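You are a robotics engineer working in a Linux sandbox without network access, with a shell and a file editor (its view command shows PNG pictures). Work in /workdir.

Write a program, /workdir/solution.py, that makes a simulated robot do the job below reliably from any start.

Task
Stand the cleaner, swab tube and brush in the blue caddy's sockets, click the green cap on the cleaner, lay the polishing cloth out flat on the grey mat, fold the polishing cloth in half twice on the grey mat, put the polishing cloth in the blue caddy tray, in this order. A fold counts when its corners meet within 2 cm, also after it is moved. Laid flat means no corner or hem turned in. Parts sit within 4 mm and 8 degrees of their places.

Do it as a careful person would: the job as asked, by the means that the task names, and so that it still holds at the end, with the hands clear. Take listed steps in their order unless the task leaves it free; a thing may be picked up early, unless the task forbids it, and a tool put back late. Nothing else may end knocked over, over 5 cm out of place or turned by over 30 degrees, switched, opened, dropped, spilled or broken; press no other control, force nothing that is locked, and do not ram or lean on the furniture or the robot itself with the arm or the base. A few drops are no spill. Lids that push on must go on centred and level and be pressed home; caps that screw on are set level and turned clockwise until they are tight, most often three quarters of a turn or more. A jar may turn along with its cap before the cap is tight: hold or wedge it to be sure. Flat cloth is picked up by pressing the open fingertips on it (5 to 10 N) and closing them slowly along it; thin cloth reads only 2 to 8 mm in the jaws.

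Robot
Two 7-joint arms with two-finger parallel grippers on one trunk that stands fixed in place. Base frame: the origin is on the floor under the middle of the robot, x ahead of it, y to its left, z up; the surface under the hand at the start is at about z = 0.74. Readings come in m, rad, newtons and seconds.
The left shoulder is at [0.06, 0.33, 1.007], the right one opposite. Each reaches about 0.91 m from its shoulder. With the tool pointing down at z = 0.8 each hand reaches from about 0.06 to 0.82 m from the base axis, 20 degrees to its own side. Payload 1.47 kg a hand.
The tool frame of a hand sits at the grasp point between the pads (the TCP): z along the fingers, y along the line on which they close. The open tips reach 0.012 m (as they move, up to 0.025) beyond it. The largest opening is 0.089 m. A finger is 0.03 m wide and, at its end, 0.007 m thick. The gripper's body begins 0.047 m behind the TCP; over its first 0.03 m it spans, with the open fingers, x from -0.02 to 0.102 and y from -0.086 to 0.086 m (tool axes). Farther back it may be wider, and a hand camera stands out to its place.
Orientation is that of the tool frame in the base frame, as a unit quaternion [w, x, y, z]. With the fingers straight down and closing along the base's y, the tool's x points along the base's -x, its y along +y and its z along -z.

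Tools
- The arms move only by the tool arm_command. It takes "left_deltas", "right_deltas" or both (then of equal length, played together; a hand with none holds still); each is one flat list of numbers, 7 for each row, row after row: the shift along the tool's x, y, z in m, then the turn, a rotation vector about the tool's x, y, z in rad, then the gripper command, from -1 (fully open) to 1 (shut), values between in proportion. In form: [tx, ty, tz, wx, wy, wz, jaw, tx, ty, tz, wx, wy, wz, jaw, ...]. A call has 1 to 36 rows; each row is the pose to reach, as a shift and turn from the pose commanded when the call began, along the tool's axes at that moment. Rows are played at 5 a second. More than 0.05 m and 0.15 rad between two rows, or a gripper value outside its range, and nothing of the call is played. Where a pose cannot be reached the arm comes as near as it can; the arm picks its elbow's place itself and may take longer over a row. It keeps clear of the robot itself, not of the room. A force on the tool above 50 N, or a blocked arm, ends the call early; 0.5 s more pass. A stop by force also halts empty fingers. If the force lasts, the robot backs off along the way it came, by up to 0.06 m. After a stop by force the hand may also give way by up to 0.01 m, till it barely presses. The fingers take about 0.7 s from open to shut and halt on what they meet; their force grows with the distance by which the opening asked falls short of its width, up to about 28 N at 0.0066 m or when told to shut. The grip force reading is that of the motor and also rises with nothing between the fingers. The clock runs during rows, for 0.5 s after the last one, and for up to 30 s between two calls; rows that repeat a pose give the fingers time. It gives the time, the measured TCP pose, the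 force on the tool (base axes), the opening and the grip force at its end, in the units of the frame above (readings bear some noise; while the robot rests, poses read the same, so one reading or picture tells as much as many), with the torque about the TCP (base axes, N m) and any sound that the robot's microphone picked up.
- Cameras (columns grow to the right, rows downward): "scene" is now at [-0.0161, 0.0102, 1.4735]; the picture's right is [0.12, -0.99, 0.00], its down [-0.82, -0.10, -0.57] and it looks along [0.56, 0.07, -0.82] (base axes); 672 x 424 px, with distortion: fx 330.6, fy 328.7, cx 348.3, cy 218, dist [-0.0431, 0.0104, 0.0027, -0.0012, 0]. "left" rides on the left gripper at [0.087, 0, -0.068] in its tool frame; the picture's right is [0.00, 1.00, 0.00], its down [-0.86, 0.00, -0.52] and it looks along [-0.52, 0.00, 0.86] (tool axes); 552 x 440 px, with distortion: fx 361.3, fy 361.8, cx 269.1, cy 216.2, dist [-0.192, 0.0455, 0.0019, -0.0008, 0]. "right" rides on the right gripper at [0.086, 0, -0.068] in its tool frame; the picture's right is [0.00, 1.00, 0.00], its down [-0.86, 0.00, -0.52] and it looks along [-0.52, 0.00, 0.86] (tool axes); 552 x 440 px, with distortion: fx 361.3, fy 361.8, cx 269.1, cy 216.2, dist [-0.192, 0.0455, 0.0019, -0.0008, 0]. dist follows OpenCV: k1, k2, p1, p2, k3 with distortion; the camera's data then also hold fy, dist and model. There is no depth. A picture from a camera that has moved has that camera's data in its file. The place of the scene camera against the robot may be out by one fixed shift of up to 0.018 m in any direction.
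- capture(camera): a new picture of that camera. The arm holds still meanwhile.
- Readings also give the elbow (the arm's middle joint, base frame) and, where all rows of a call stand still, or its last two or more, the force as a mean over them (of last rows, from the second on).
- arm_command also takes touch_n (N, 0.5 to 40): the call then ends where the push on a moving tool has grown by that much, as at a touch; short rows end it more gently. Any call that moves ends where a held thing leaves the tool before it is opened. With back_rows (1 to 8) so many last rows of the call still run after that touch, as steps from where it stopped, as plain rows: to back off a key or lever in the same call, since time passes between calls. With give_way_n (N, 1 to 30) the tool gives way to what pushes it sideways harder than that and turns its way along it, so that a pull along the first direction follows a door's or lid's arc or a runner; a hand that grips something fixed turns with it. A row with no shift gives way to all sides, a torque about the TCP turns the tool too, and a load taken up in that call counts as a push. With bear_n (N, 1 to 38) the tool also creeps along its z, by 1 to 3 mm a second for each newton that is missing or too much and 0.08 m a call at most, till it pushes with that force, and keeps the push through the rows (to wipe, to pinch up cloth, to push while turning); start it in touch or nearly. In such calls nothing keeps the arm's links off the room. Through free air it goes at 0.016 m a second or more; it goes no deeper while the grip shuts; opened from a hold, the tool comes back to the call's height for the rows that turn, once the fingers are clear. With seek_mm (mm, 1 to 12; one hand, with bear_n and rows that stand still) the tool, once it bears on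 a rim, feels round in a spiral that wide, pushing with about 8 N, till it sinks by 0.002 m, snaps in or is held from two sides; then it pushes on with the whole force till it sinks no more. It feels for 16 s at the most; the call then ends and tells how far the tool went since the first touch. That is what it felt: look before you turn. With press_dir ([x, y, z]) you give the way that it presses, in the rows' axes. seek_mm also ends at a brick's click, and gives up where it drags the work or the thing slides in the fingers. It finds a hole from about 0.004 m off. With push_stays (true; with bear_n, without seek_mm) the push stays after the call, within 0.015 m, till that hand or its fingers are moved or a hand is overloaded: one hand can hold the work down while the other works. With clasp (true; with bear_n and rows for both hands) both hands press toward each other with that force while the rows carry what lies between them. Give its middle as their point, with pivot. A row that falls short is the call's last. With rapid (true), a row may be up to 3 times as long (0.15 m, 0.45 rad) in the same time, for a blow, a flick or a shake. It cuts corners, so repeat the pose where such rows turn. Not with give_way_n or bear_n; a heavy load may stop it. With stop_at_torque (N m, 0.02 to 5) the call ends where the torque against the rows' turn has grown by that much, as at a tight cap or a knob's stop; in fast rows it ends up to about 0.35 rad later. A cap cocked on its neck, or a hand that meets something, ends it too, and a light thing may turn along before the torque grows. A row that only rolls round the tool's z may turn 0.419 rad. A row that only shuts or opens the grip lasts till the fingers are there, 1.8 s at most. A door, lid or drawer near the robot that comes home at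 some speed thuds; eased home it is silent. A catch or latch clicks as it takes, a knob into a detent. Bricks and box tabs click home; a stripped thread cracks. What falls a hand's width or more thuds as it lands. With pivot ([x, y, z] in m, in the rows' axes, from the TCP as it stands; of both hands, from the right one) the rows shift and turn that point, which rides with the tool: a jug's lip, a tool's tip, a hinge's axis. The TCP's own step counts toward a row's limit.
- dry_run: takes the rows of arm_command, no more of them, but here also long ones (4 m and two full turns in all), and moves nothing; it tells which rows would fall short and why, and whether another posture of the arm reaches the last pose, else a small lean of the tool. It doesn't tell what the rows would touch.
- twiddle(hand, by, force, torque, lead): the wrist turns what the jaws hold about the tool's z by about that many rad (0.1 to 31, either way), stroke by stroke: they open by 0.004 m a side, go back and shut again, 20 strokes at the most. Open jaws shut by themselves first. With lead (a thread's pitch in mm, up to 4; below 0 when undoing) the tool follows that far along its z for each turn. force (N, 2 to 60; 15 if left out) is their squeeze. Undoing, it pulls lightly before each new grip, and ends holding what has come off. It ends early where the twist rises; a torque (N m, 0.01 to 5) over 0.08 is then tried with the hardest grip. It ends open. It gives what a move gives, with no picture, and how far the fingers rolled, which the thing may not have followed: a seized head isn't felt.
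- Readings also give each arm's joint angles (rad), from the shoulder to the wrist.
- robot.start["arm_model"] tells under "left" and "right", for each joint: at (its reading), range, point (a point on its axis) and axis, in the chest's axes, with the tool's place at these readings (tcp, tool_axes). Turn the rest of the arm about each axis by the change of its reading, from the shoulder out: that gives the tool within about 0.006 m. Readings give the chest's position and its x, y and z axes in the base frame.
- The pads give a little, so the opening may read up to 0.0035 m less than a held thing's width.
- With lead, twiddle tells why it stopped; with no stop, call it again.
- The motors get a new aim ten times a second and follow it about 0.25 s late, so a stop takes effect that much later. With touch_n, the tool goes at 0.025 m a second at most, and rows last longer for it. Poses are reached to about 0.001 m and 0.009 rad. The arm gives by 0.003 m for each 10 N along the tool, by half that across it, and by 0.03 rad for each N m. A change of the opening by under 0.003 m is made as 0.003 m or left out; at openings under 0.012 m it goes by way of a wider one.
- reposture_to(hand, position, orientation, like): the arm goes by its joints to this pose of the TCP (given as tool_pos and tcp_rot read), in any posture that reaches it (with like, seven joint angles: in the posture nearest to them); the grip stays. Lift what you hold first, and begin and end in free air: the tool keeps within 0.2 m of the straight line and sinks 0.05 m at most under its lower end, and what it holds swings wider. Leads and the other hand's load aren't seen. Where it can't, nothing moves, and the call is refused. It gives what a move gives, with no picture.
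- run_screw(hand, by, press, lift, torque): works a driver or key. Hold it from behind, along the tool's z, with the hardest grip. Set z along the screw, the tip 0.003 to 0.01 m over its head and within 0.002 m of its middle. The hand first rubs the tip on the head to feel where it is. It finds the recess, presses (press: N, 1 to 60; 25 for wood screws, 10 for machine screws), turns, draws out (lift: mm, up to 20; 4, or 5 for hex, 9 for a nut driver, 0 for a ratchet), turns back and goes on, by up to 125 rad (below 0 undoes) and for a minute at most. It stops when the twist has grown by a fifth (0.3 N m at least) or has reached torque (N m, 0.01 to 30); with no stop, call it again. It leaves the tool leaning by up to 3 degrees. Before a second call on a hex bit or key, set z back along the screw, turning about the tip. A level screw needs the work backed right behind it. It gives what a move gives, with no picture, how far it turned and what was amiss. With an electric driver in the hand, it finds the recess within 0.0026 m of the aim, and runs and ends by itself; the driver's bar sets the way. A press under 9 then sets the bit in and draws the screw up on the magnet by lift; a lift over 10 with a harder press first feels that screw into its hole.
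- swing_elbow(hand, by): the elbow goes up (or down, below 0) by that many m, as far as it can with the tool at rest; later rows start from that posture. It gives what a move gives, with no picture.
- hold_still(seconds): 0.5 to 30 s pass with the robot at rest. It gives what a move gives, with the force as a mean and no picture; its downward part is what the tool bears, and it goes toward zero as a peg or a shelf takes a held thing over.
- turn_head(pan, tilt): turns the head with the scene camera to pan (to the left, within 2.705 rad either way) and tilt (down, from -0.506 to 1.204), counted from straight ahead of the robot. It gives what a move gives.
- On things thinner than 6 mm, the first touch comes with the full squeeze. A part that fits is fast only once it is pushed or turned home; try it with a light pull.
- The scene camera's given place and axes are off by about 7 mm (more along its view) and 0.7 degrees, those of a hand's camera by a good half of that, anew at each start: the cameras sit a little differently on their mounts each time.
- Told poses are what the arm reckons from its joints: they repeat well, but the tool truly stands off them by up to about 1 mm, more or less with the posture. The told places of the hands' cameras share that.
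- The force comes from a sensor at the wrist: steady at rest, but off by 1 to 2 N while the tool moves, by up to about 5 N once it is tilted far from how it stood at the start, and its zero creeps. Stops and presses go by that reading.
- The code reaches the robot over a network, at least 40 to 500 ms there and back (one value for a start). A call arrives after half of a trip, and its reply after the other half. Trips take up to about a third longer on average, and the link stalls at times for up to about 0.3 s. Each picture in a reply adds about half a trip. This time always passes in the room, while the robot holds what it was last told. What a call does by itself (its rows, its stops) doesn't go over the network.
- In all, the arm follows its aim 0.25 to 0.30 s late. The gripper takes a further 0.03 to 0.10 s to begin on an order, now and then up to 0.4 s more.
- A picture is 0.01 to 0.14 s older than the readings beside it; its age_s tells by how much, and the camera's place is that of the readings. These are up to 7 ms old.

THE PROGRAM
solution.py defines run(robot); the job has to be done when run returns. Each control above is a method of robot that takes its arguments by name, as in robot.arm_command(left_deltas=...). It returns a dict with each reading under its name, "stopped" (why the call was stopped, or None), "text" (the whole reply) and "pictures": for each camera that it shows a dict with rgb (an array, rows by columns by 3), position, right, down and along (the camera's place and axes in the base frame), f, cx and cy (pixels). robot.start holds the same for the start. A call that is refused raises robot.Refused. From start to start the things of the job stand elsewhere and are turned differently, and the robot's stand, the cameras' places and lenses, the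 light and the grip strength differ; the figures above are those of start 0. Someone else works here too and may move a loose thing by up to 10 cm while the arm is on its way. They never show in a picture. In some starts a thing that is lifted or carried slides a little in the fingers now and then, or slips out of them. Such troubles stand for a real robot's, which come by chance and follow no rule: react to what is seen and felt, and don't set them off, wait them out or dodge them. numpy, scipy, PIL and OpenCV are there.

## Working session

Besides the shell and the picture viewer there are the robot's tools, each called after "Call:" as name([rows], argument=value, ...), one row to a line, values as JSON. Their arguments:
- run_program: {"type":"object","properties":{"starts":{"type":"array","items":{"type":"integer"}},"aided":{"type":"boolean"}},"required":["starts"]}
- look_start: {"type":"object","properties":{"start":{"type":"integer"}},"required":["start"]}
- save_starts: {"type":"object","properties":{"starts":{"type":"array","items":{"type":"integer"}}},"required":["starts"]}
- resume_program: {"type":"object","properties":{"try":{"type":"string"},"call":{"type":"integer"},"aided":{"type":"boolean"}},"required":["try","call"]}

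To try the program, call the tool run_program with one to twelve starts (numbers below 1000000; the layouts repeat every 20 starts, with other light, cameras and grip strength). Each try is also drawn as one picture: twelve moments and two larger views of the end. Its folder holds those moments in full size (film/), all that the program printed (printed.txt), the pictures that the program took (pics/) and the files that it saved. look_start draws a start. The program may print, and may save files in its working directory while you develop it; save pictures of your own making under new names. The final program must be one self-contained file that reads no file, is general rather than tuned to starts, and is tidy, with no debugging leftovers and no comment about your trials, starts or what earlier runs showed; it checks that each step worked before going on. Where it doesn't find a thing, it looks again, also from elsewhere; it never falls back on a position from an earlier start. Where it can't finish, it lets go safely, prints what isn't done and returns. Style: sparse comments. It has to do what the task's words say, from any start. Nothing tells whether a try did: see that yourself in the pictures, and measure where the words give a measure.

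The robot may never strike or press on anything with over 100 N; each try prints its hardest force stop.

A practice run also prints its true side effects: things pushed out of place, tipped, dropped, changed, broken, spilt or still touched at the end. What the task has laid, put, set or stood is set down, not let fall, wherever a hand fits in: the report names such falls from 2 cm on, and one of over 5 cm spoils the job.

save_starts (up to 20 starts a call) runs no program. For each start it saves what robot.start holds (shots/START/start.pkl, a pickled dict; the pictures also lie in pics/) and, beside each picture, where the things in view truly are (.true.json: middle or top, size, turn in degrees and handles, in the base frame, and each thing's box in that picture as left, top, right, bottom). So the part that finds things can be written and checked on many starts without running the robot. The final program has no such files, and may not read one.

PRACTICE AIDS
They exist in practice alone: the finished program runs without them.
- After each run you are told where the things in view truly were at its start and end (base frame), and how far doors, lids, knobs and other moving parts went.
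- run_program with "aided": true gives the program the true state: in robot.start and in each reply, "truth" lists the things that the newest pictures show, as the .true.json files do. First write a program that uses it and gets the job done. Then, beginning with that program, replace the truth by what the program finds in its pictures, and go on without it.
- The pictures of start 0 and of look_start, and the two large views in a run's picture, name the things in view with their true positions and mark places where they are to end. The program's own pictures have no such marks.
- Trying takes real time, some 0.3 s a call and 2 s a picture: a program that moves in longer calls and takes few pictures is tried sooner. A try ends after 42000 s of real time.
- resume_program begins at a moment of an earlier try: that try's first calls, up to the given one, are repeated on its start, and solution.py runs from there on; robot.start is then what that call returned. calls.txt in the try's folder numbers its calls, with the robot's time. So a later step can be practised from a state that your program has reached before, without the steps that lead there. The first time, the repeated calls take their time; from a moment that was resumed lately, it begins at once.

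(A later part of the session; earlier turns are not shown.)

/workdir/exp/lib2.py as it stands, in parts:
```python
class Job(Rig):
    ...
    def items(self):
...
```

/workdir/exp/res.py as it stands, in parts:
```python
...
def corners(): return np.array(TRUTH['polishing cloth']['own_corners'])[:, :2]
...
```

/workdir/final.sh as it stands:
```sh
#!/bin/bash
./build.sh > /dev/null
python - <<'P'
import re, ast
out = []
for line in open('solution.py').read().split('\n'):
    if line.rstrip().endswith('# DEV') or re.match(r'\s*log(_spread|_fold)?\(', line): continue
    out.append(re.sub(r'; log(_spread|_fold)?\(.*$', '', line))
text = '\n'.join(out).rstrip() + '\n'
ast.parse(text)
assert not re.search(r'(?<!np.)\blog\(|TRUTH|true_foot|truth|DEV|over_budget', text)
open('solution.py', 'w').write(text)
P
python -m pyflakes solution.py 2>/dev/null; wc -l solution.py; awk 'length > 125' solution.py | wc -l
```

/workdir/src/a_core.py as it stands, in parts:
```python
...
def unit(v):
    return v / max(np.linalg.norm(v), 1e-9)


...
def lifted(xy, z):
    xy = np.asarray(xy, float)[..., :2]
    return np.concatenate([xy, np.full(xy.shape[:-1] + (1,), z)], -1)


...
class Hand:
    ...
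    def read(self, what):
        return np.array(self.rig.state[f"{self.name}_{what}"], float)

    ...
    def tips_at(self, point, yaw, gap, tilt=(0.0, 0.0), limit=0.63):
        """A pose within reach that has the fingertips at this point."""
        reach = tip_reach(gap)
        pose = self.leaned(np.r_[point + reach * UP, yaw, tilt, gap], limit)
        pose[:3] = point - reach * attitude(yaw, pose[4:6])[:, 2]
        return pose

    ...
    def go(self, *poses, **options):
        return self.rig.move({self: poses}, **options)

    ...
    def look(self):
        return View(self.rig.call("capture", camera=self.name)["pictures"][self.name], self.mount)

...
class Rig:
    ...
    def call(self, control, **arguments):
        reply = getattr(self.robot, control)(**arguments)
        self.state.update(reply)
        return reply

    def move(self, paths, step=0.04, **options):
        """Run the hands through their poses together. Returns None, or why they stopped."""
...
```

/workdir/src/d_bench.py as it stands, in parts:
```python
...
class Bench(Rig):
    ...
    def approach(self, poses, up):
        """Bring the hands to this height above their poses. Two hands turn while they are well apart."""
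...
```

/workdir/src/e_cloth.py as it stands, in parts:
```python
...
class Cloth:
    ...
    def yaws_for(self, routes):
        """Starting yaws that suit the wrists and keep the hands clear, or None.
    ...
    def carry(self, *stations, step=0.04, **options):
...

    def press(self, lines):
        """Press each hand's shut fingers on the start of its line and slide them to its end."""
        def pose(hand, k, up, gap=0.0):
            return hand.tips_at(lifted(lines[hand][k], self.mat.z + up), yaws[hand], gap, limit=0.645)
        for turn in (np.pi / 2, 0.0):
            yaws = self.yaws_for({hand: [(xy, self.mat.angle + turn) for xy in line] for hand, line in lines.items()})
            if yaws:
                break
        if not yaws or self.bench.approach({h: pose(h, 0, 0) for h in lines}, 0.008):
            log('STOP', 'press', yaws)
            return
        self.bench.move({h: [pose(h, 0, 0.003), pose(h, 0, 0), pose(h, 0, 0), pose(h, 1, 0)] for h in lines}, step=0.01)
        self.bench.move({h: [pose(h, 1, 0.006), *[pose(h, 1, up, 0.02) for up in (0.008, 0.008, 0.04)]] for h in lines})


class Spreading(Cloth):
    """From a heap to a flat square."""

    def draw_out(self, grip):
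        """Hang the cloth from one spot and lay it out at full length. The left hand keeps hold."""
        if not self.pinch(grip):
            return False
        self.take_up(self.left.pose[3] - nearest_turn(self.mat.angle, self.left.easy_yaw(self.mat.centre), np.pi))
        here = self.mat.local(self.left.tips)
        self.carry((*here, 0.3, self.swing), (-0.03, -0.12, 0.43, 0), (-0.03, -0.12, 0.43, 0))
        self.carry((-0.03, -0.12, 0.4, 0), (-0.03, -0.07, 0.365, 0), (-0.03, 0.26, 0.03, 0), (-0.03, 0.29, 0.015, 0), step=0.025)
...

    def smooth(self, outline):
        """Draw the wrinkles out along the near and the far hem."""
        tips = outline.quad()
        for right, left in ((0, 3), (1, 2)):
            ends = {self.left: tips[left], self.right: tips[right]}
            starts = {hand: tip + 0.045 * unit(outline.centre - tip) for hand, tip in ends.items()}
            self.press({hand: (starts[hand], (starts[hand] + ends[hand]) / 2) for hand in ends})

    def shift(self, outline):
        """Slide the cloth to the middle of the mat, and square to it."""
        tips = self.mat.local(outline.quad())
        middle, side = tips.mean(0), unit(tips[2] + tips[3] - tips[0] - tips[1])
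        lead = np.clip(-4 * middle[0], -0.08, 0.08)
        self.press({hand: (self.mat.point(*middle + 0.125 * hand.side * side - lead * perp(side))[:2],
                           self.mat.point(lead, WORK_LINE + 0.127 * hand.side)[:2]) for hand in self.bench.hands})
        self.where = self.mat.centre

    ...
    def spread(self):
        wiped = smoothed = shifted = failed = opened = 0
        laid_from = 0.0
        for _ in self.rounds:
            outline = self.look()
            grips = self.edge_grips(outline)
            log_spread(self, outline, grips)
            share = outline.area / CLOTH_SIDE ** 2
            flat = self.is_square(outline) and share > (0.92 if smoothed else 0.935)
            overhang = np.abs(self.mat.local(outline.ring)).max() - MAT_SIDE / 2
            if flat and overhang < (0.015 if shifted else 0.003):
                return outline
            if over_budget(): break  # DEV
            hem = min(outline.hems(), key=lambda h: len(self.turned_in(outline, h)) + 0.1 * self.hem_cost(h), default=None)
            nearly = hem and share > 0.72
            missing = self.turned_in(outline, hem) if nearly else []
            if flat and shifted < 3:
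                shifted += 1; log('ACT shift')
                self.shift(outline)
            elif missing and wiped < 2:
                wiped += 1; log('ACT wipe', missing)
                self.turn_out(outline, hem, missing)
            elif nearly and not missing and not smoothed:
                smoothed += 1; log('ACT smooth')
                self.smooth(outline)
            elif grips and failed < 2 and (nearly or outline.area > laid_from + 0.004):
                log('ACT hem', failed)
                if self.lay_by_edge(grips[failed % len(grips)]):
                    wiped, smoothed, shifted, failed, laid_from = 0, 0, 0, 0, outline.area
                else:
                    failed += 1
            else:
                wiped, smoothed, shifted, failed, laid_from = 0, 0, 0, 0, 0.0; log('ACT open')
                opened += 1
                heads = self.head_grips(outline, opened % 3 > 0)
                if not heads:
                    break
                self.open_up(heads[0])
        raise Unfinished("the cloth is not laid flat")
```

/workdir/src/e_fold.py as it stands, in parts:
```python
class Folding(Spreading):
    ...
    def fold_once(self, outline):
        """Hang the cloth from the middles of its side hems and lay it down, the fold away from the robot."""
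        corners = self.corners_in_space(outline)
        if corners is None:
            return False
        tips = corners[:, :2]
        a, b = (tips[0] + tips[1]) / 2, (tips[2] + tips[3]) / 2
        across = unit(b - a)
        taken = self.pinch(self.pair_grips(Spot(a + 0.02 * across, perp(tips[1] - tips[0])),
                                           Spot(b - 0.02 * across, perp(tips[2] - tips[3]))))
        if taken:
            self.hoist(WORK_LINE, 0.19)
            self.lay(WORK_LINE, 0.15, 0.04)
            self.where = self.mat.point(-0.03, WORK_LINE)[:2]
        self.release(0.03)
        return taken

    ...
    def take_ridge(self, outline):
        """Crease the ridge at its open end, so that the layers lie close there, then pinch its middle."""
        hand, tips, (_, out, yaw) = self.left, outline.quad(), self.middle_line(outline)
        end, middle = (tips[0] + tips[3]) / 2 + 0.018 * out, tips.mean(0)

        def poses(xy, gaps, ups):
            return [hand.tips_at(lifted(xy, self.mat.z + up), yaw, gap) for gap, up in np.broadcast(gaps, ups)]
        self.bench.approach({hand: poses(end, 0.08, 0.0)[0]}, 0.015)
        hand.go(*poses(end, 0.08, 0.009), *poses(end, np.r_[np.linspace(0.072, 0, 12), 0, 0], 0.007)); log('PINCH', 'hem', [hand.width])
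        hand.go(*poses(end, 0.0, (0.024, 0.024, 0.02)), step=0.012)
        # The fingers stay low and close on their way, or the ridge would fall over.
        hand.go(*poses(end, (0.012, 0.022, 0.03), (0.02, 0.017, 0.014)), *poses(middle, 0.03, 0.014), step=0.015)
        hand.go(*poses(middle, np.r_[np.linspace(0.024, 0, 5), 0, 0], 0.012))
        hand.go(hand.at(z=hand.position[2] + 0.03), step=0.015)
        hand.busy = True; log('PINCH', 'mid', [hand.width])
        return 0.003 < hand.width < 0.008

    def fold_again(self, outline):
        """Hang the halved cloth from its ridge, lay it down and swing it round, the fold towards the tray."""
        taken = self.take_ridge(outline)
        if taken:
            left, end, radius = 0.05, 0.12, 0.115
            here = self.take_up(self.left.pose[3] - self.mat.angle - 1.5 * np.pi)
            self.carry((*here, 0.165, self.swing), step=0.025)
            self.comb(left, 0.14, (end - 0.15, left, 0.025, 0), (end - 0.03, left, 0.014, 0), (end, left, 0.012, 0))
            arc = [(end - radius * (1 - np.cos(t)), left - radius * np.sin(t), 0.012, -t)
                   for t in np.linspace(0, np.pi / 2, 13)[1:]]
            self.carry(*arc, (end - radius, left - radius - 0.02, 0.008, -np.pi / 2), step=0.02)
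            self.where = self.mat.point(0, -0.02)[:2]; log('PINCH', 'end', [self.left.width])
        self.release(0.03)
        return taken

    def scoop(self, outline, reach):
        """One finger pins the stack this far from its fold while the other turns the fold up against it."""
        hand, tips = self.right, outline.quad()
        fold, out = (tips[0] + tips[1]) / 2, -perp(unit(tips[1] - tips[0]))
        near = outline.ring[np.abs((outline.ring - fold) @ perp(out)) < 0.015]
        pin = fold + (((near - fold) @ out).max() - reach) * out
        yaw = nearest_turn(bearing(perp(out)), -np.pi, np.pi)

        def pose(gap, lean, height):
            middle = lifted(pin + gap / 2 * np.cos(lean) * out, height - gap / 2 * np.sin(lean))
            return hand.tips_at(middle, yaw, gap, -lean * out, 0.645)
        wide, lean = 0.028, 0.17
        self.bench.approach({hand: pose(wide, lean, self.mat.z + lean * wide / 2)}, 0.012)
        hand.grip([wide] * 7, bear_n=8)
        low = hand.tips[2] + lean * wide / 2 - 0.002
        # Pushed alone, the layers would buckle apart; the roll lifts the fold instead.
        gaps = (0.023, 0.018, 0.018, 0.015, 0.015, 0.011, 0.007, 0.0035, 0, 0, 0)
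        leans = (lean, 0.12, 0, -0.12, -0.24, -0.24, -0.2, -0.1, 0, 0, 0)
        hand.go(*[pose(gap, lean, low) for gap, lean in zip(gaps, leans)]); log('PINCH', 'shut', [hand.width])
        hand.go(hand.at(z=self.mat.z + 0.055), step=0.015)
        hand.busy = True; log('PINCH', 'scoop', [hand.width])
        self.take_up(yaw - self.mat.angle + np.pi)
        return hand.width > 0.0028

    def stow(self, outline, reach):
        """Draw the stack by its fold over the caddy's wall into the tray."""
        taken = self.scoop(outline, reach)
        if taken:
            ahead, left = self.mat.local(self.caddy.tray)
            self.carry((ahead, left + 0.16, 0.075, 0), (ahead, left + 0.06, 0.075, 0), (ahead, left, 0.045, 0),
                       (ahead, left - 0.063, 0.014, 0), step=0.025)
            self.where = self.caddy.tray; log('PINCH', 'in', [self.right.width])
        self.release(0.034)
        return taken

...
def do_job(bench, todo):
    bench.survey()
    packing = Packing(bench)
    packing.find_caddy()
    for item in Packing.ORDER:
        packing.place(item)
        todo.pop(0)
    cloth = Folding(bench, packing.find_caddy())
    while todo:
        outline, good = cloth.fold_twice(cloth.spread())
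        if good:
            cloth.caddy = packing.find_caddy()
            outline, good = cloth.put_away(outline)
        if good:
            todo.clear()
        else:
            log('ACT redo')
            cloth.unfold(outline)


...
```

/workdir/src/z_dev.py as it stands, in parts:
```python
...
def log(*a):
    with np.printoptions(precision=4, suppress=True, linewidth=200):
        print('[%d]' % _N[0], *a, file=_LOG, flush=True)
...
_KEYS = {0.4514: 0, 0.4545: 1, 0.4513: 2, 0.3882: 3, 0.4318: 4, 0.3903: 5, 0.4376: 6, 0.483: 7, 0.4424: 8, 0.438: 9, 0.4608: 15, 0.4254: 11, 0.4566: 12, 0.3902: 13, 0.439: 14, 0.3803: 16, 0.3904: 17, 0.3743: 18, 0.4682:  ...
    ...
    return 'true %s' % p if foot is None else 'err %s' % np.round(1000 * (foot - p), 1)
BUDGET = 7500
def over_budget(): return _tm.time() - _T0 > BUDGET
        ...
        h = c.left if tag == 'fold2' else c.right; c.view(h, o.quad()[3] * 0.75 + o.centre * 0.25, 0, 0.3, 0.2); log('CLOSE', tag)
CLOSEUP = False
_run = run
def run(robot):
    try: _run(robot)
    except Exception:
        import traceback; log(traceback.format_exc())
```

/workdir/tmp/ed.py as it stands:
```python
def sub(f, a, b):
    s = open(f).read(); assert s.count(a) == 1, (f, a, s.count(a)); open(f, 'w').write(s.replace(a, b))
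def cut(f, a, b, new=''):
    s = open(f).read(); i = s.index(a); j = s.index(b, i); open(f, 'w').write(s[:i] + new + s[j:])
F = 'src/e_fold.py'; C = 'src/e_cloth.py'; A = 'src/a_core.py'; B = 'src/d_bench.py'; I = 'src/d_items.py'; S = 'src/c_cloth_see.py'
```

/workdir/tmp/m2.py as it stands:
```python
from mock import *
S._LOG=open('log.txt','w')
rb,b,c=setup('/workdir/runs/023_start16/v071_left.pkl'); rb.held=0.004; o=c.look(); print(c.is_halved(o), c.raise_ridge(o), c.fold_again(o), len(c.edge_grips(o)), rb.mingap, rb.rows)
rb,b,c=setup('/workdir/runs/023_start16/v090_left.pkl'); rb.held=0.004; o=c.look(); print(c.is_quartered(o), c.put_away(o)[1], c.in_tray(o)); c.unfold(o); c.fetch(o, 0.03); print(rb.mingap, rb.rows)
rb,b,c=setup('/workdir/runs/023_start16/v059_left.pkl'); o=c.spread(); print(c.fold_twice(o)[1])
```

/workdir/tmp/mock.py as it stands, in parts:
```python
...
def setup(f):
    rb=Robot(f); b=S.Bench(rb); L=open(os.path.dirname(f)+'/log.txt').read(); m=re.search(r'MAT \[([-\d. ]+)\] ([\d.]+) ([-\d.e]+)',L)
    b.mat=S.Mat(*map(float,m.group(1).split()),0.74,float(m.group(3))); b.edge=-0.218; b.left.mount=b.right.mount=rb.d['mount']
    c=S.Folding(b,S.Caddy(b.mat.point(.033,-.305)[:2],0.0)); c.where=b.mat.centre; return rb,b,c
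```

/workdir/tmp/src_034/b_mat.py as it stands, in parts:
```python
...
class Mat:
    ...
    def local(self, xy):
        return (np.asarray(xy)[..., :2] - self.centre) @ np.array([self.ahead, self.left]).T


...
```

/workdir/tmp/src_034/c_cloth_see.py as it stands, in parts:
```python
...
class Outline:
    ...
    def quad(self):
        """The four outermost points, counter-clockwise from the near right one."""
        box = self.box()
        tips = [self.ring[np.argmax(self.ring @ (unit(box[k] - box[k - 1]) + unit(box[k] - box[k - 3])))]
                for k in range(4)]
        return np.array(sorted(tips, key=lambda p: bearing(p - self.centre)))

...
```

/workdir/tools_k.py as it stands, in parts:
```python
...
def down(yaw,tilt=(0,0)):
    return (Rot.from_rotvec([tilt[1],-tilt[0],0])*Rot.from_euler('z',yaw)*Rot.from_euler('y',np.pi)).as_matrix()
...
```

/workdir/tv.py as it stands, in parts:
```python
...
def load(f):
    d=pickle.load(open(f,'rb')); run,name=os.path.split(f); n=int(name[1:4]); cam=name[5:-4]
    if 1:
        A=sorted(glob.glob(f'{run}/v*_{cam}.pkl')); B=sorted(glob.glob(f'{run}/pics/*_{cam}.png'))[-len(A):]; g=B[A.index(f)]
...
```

```bash
cd /workdir && rm -rf tmp/src_041 && cp -r src tmp/src_041 && sed -i 's/log(_spread|_fold)?/log(_spread|_fold|_loc)?/g' final.sh && python - <<'E'
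exec(open('tmp/ed.py').read())
cut(C, '    def press(self, lines):', '\n\nclass Spreading', '''    def press(self, lines, drop=0.0, waits=0):
        """Slide each hand's shut fingers along its line, down from this height, and wait at its end."""
        def pose(hand, k, up, gap=0.0):
            return hand.tips_at(lifted(lines[hand][k], self.mat.z + up), yaws[hand], gap, limit=0.645)
        for turn in (np.pi / 2, 0.0):
            yaws = self.yaws_for({hand: [(xy, self.mat.angle + turn) for xy in line] for hand, line in lines.items()})
            if yaws:
                break
        if not yaws or self.bench.approach({h: pose(h, 0, drop) for h in lines}, 0.008):
            log('STOP', 'press', yaws)
            return
        self.bench.move({h: [*[pose(h, 0, drop + up) for up in (0.003, 0, 0)], pose(h, 1, 0)] for h in lines}, step=0.01)
        for _ in range(waits):
            self.bench.call("hold_still", seconds=30)
        self.bench.move({h: [pose(h, 1, 0.006), *[pose(h, 1, up, 0.02) for up in (0.008, 0.008, 0.04)]] for h in lines})
''')
cut(C, '    def smooth(self, outline):', '    def shift(', '''    def corner_lines(self, outline, insets):
        """Lines for both hands along the diagonals, at the far and at the near corners."""
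        tips = outline.quad()
        return [{hand: [tips[k] + inset * unit(outline.centre - tips[k]) for inset in insets]
                 for hand, k in zip(self.bench.hands, pair)} for pair in ((2, 1), (3, 0))]

    def smooth(self, outline):
        """Draw the wrinkles out along the near and the far hem."""
        for lines in self.corner_lines(outline, (0.045, 0.022))[::-1]:
            self.press(lines)

    def uncurl(self, outline):
        """Hold the corners down until they stay down."""
        for lines, waits in zip(self.corner_lines(outline, (0.024, 0.008)), (1, 2)):
            self.press(lines, 0.025, waits)

''')
sub(C, '''        wiped = smoothed = shifted = failed = opened = 0
''', '''        wiped = smoothed = shifted = uncurled = failed = opened = 0
''')
sub(C, '''            if flat and overhang < (0.015 if shifted else 0.003):
                return outline
''', '''            placed = overhang < (0.015 if shifted else 0.003)
            if flat and placed and uncurled:
                return outline
''')
sub(C, '''            if flat and shifted < 3:
''', '''            if flat and not placed and shifted < 3:
''')
sub(C, '''            elif missing and wiped < 2:
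''', '''            elif not uncurled and (flat or smoothed and nearly and not missing):
                uncurled += 1; log('ACT uncurl')
                self.uncurl(outline)
            elif missing and wiped < 2:
''')
sub(C, 'wiped, smoothed, shifted, failed, laid_from = 0, 0, 0, 0, outline.area', 'wiped = smoothed = shifted = uncurled = failed = 0\n                    laid_from = outline.area')
sub(C, "wiped, smoothed, shifted, failed, laid_from = 0, 0, 0, 0, 0.0; log('ACT open')", "wiped = smoothed = shifted = uncurled = failed = laid_from = 0; log('ACT open')")
sub(F, "        tips = corners[:, :2]\n", "        tips = corners[:, :2]; log_loc(self, 'flat', False); log('EST', np.round(1000 * (corners[:, 2] - self.mat.z)))\n")
cut(F, "        self.bench.approach({hand: poses(end, 0.08, 0.0)[0]}, 0.015)", "        # The fingers stay low", '''        wide, ups, lift = ((0.08, 0.007, 0.024), (0.06, 0.007, 0.03), (0.07, np.r_[np.linspace(0.02, 0.009, 12), 0.009, 0.009], 0.03))[VARIANT[0] % 3]
        self.bench.approach({hand: poses(end, wide, 0.0)[0]}, 0.008 + np.max(ups))
        hand.go(*poses(end, wide, np.max(ups) + 0.002), *poses(end, np.r_[np.linspace(0.9 * wide, 0, 12), 0, 0], ups)); log('PINCH', 'hem', [hand.width])
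        hand.go(*poses(end, 0.0, (lift, lift, 0.02)), step=0.012); log_loc(self, 'hem')
''')
sub(F, "        hand.busy = True; log('PINCH', 'mid', [hand.width])\n", "        hand.busy = True; log('PINCH', 'mid', [hand.width]); log_loc(self, 'mid')\n")
sub(F, "left, end, radius = 0.05, 0.12, 0.115", "left, end, radius = 0.1, 0.12, 0.115")
sub(F, "self.carry((*here, 0.165, self.swing), step=0.025)\n", "self.carry((*here, 0.165, self.swing), step=0.025); log_loc(self, 'hang')\n")
sub(F, "(end, left, 0.012, 0))\n", "(end, left, 0.012, 0)); log_loc(self, 'straight')\n")
sub(F, "            self.carry(*arc, (end - radius, left - radius - 0.02, 0.008, -np.pi / 2), step=0.02)\n", """            self.carry(*arc, step=0.02); log_loc(self, 'pivot')
            self.carry((end - radius, left - radius - 0.01, 0.055 if VARIANT[0] % 2 else 0.012, -np.pi / 2),
                       (end - radius, left - radius - 0.08, 0.008, -np.pi / 2), step=0.02); log_loc(self, 'drag')
""")
sub(F, "log('PINCH', 'shut', [hand.width])", "log('PINCH', 'shut', [hand.width]); log_loc(self, 'shut')")
sub(F, "log('PINCH', 'scoop', [hand.width])", "log('PINCH', 'scoop', [hand.width]); log_loc(self, 'scoop', 'right')")
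sub(F, "log('PINCH', 'in', [self.right.width])", "log('PINCH', 'in', [self.right.width]); log_loc(self, 'in', 'right')")
sub(F, "            log('ACT redo')\n", "            log('ACT redo')\n            if not REDO: break  # DEV\n")
Z = 'src/z_dev.py'
sub(Z, "CLOSEUP = False\n_run", """def log_loc(c, tag, camera='scene'):
    if camera: c.bench.call('capture', camera=camera)
    if 'polishing cloth' in TRUTH:
        C = np.array(TRUTH['polishing cloth']['own_corners']); log('LOC', tag, np.round(1000 * c.mat.local(C)).astype(int).tolist(), np.round(1000 * (C[:, 2] - 0.74)))
CLOSEUP = False; REDO = False; VARIANT = [0]
_run""")
sub(Z, "    try: _run(robot)", "    VARIANT[0] = _KEYS.get(robot.start['left_tool_pos'][0], 10); log('VARIANT', VARIANT[0])\n    try: _run(robot)")
sub(Z, "BUDGET = 7500", "BUDGET = 4300")
E
./build.sh src/z_dev.py; cd tmp; python m2.py; cat > m3.py <<'E'
from mock import *
S._LOG=open('log.txt','w')
for f in ('041_start132/v176_left','041_start140/v194_left','041_start147/v191_left','041_start130/v144_left','041_start122/v163_left'):
    rb,b,c=setup('/workdir/runs/%s.pkl'%f); rb.d['pic']['x']=0; o=c.spread(); print(f, rb.mingap, rb.rows, c.fold_once(o))
for v in range(6):
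    S.VARIANT[0]=v; rb,b,c=setup('/workdir/runs/023_start16/v071_left.pkl'); rb.held=0.004; print(c.fold_again(c.look()), rb.rows)
E
python m3.py; grep -c STOP log.txt; grep -h "^time\|left_tool_pos" ../runs/041_start*/calls.txt | head -3; python - <<'E'
import pickle,glob
print({int(f.split('/')[-2]):pickle.load(open(f,'rb'))['left_tool_pos'][0] for f in sorted(glob.glob('/workdir/shots/*/start.pkl'))})
E
```

```text
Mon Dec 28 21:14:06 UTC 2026
True True True 1 0.3489128496240203 158
True False False
0.18599544747372365 350
False
041_start132/v176_left 0.1783014852842252 115 False
041_start140/v194_left 0.17663503235726838 88 False
2
{0: 0.4514, 1: 0.4545, 10: 0.4608, 11: 0.4254, 12: 0.4566, 13: 0.3902, 14: 0.439, 15: 0.4608, 16: 0.3803, 17: 0.3904, 18: 0.3743, 19: 0.4682, 2: 0.4513, 3: 0.3882, 4: 0.4318, 5: 0.3903, 6: 0.4376, 7: 0.483, 8: 0.4424, 9: 0.438}Traceback (most recent call last):
  File "/workdir/tmp/m3.py", line 4, in <module>
    rb,b,c=setup('/workdir/runs/%s.pkl'%f); rb.d['pic']['x']=0; o=c.spread(); print(f, rb.mingap, rb.rows, c.fold_once(o))
                                                                  ~~~~~~~~^^
  File "/workdir/solution.py", line 1416, in spread
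    raise Unfinished("the cloth is not laid flat")
solution.Unfinished: the cloth is not laid flat
```

```bash
cd /workdir/tmp && grep "STOP\|ACT" log.txt | cut -c1-80 | head -14; sed -i "s/'041_start147\/v191_left',//" m3.py; python m3.py; grep "STOP\|ACT" log.txt | cut -c1-80 | head
```

```text
[2] ACT uncurl
[16] STOP pinch False
[18] ACT uncurl
[32] STOP pinch False
[34] ACT uncurl
[46] ACT smooth
[55] ACT hem 0
[65] ACT uncurl
[77] ACT smooth
[86] ACT hem 0
[96] ACT uncurl
[108] ACT smooth
[117] ACT hem 0
[127] ACT uncurl
041_start132/v176_left 0.1783014852842252 115 False
041_start140/v194_left 0.17663503235726838 88 False
041_start130/v144_left 0.18639240514430333 115 False
041_start122/v163_left 0.181565761927342 88 False
True 122
True 125
True 122
True 125
True 122
True 125
[2] ACT uncurl
[16] STOP pinch False
[18] ACT uncurl
[32] STOP pinch False
[34] ACT uncurl
[48] STOP pinch False
[50] ACT uncurl
[64] STOP pinch False
```

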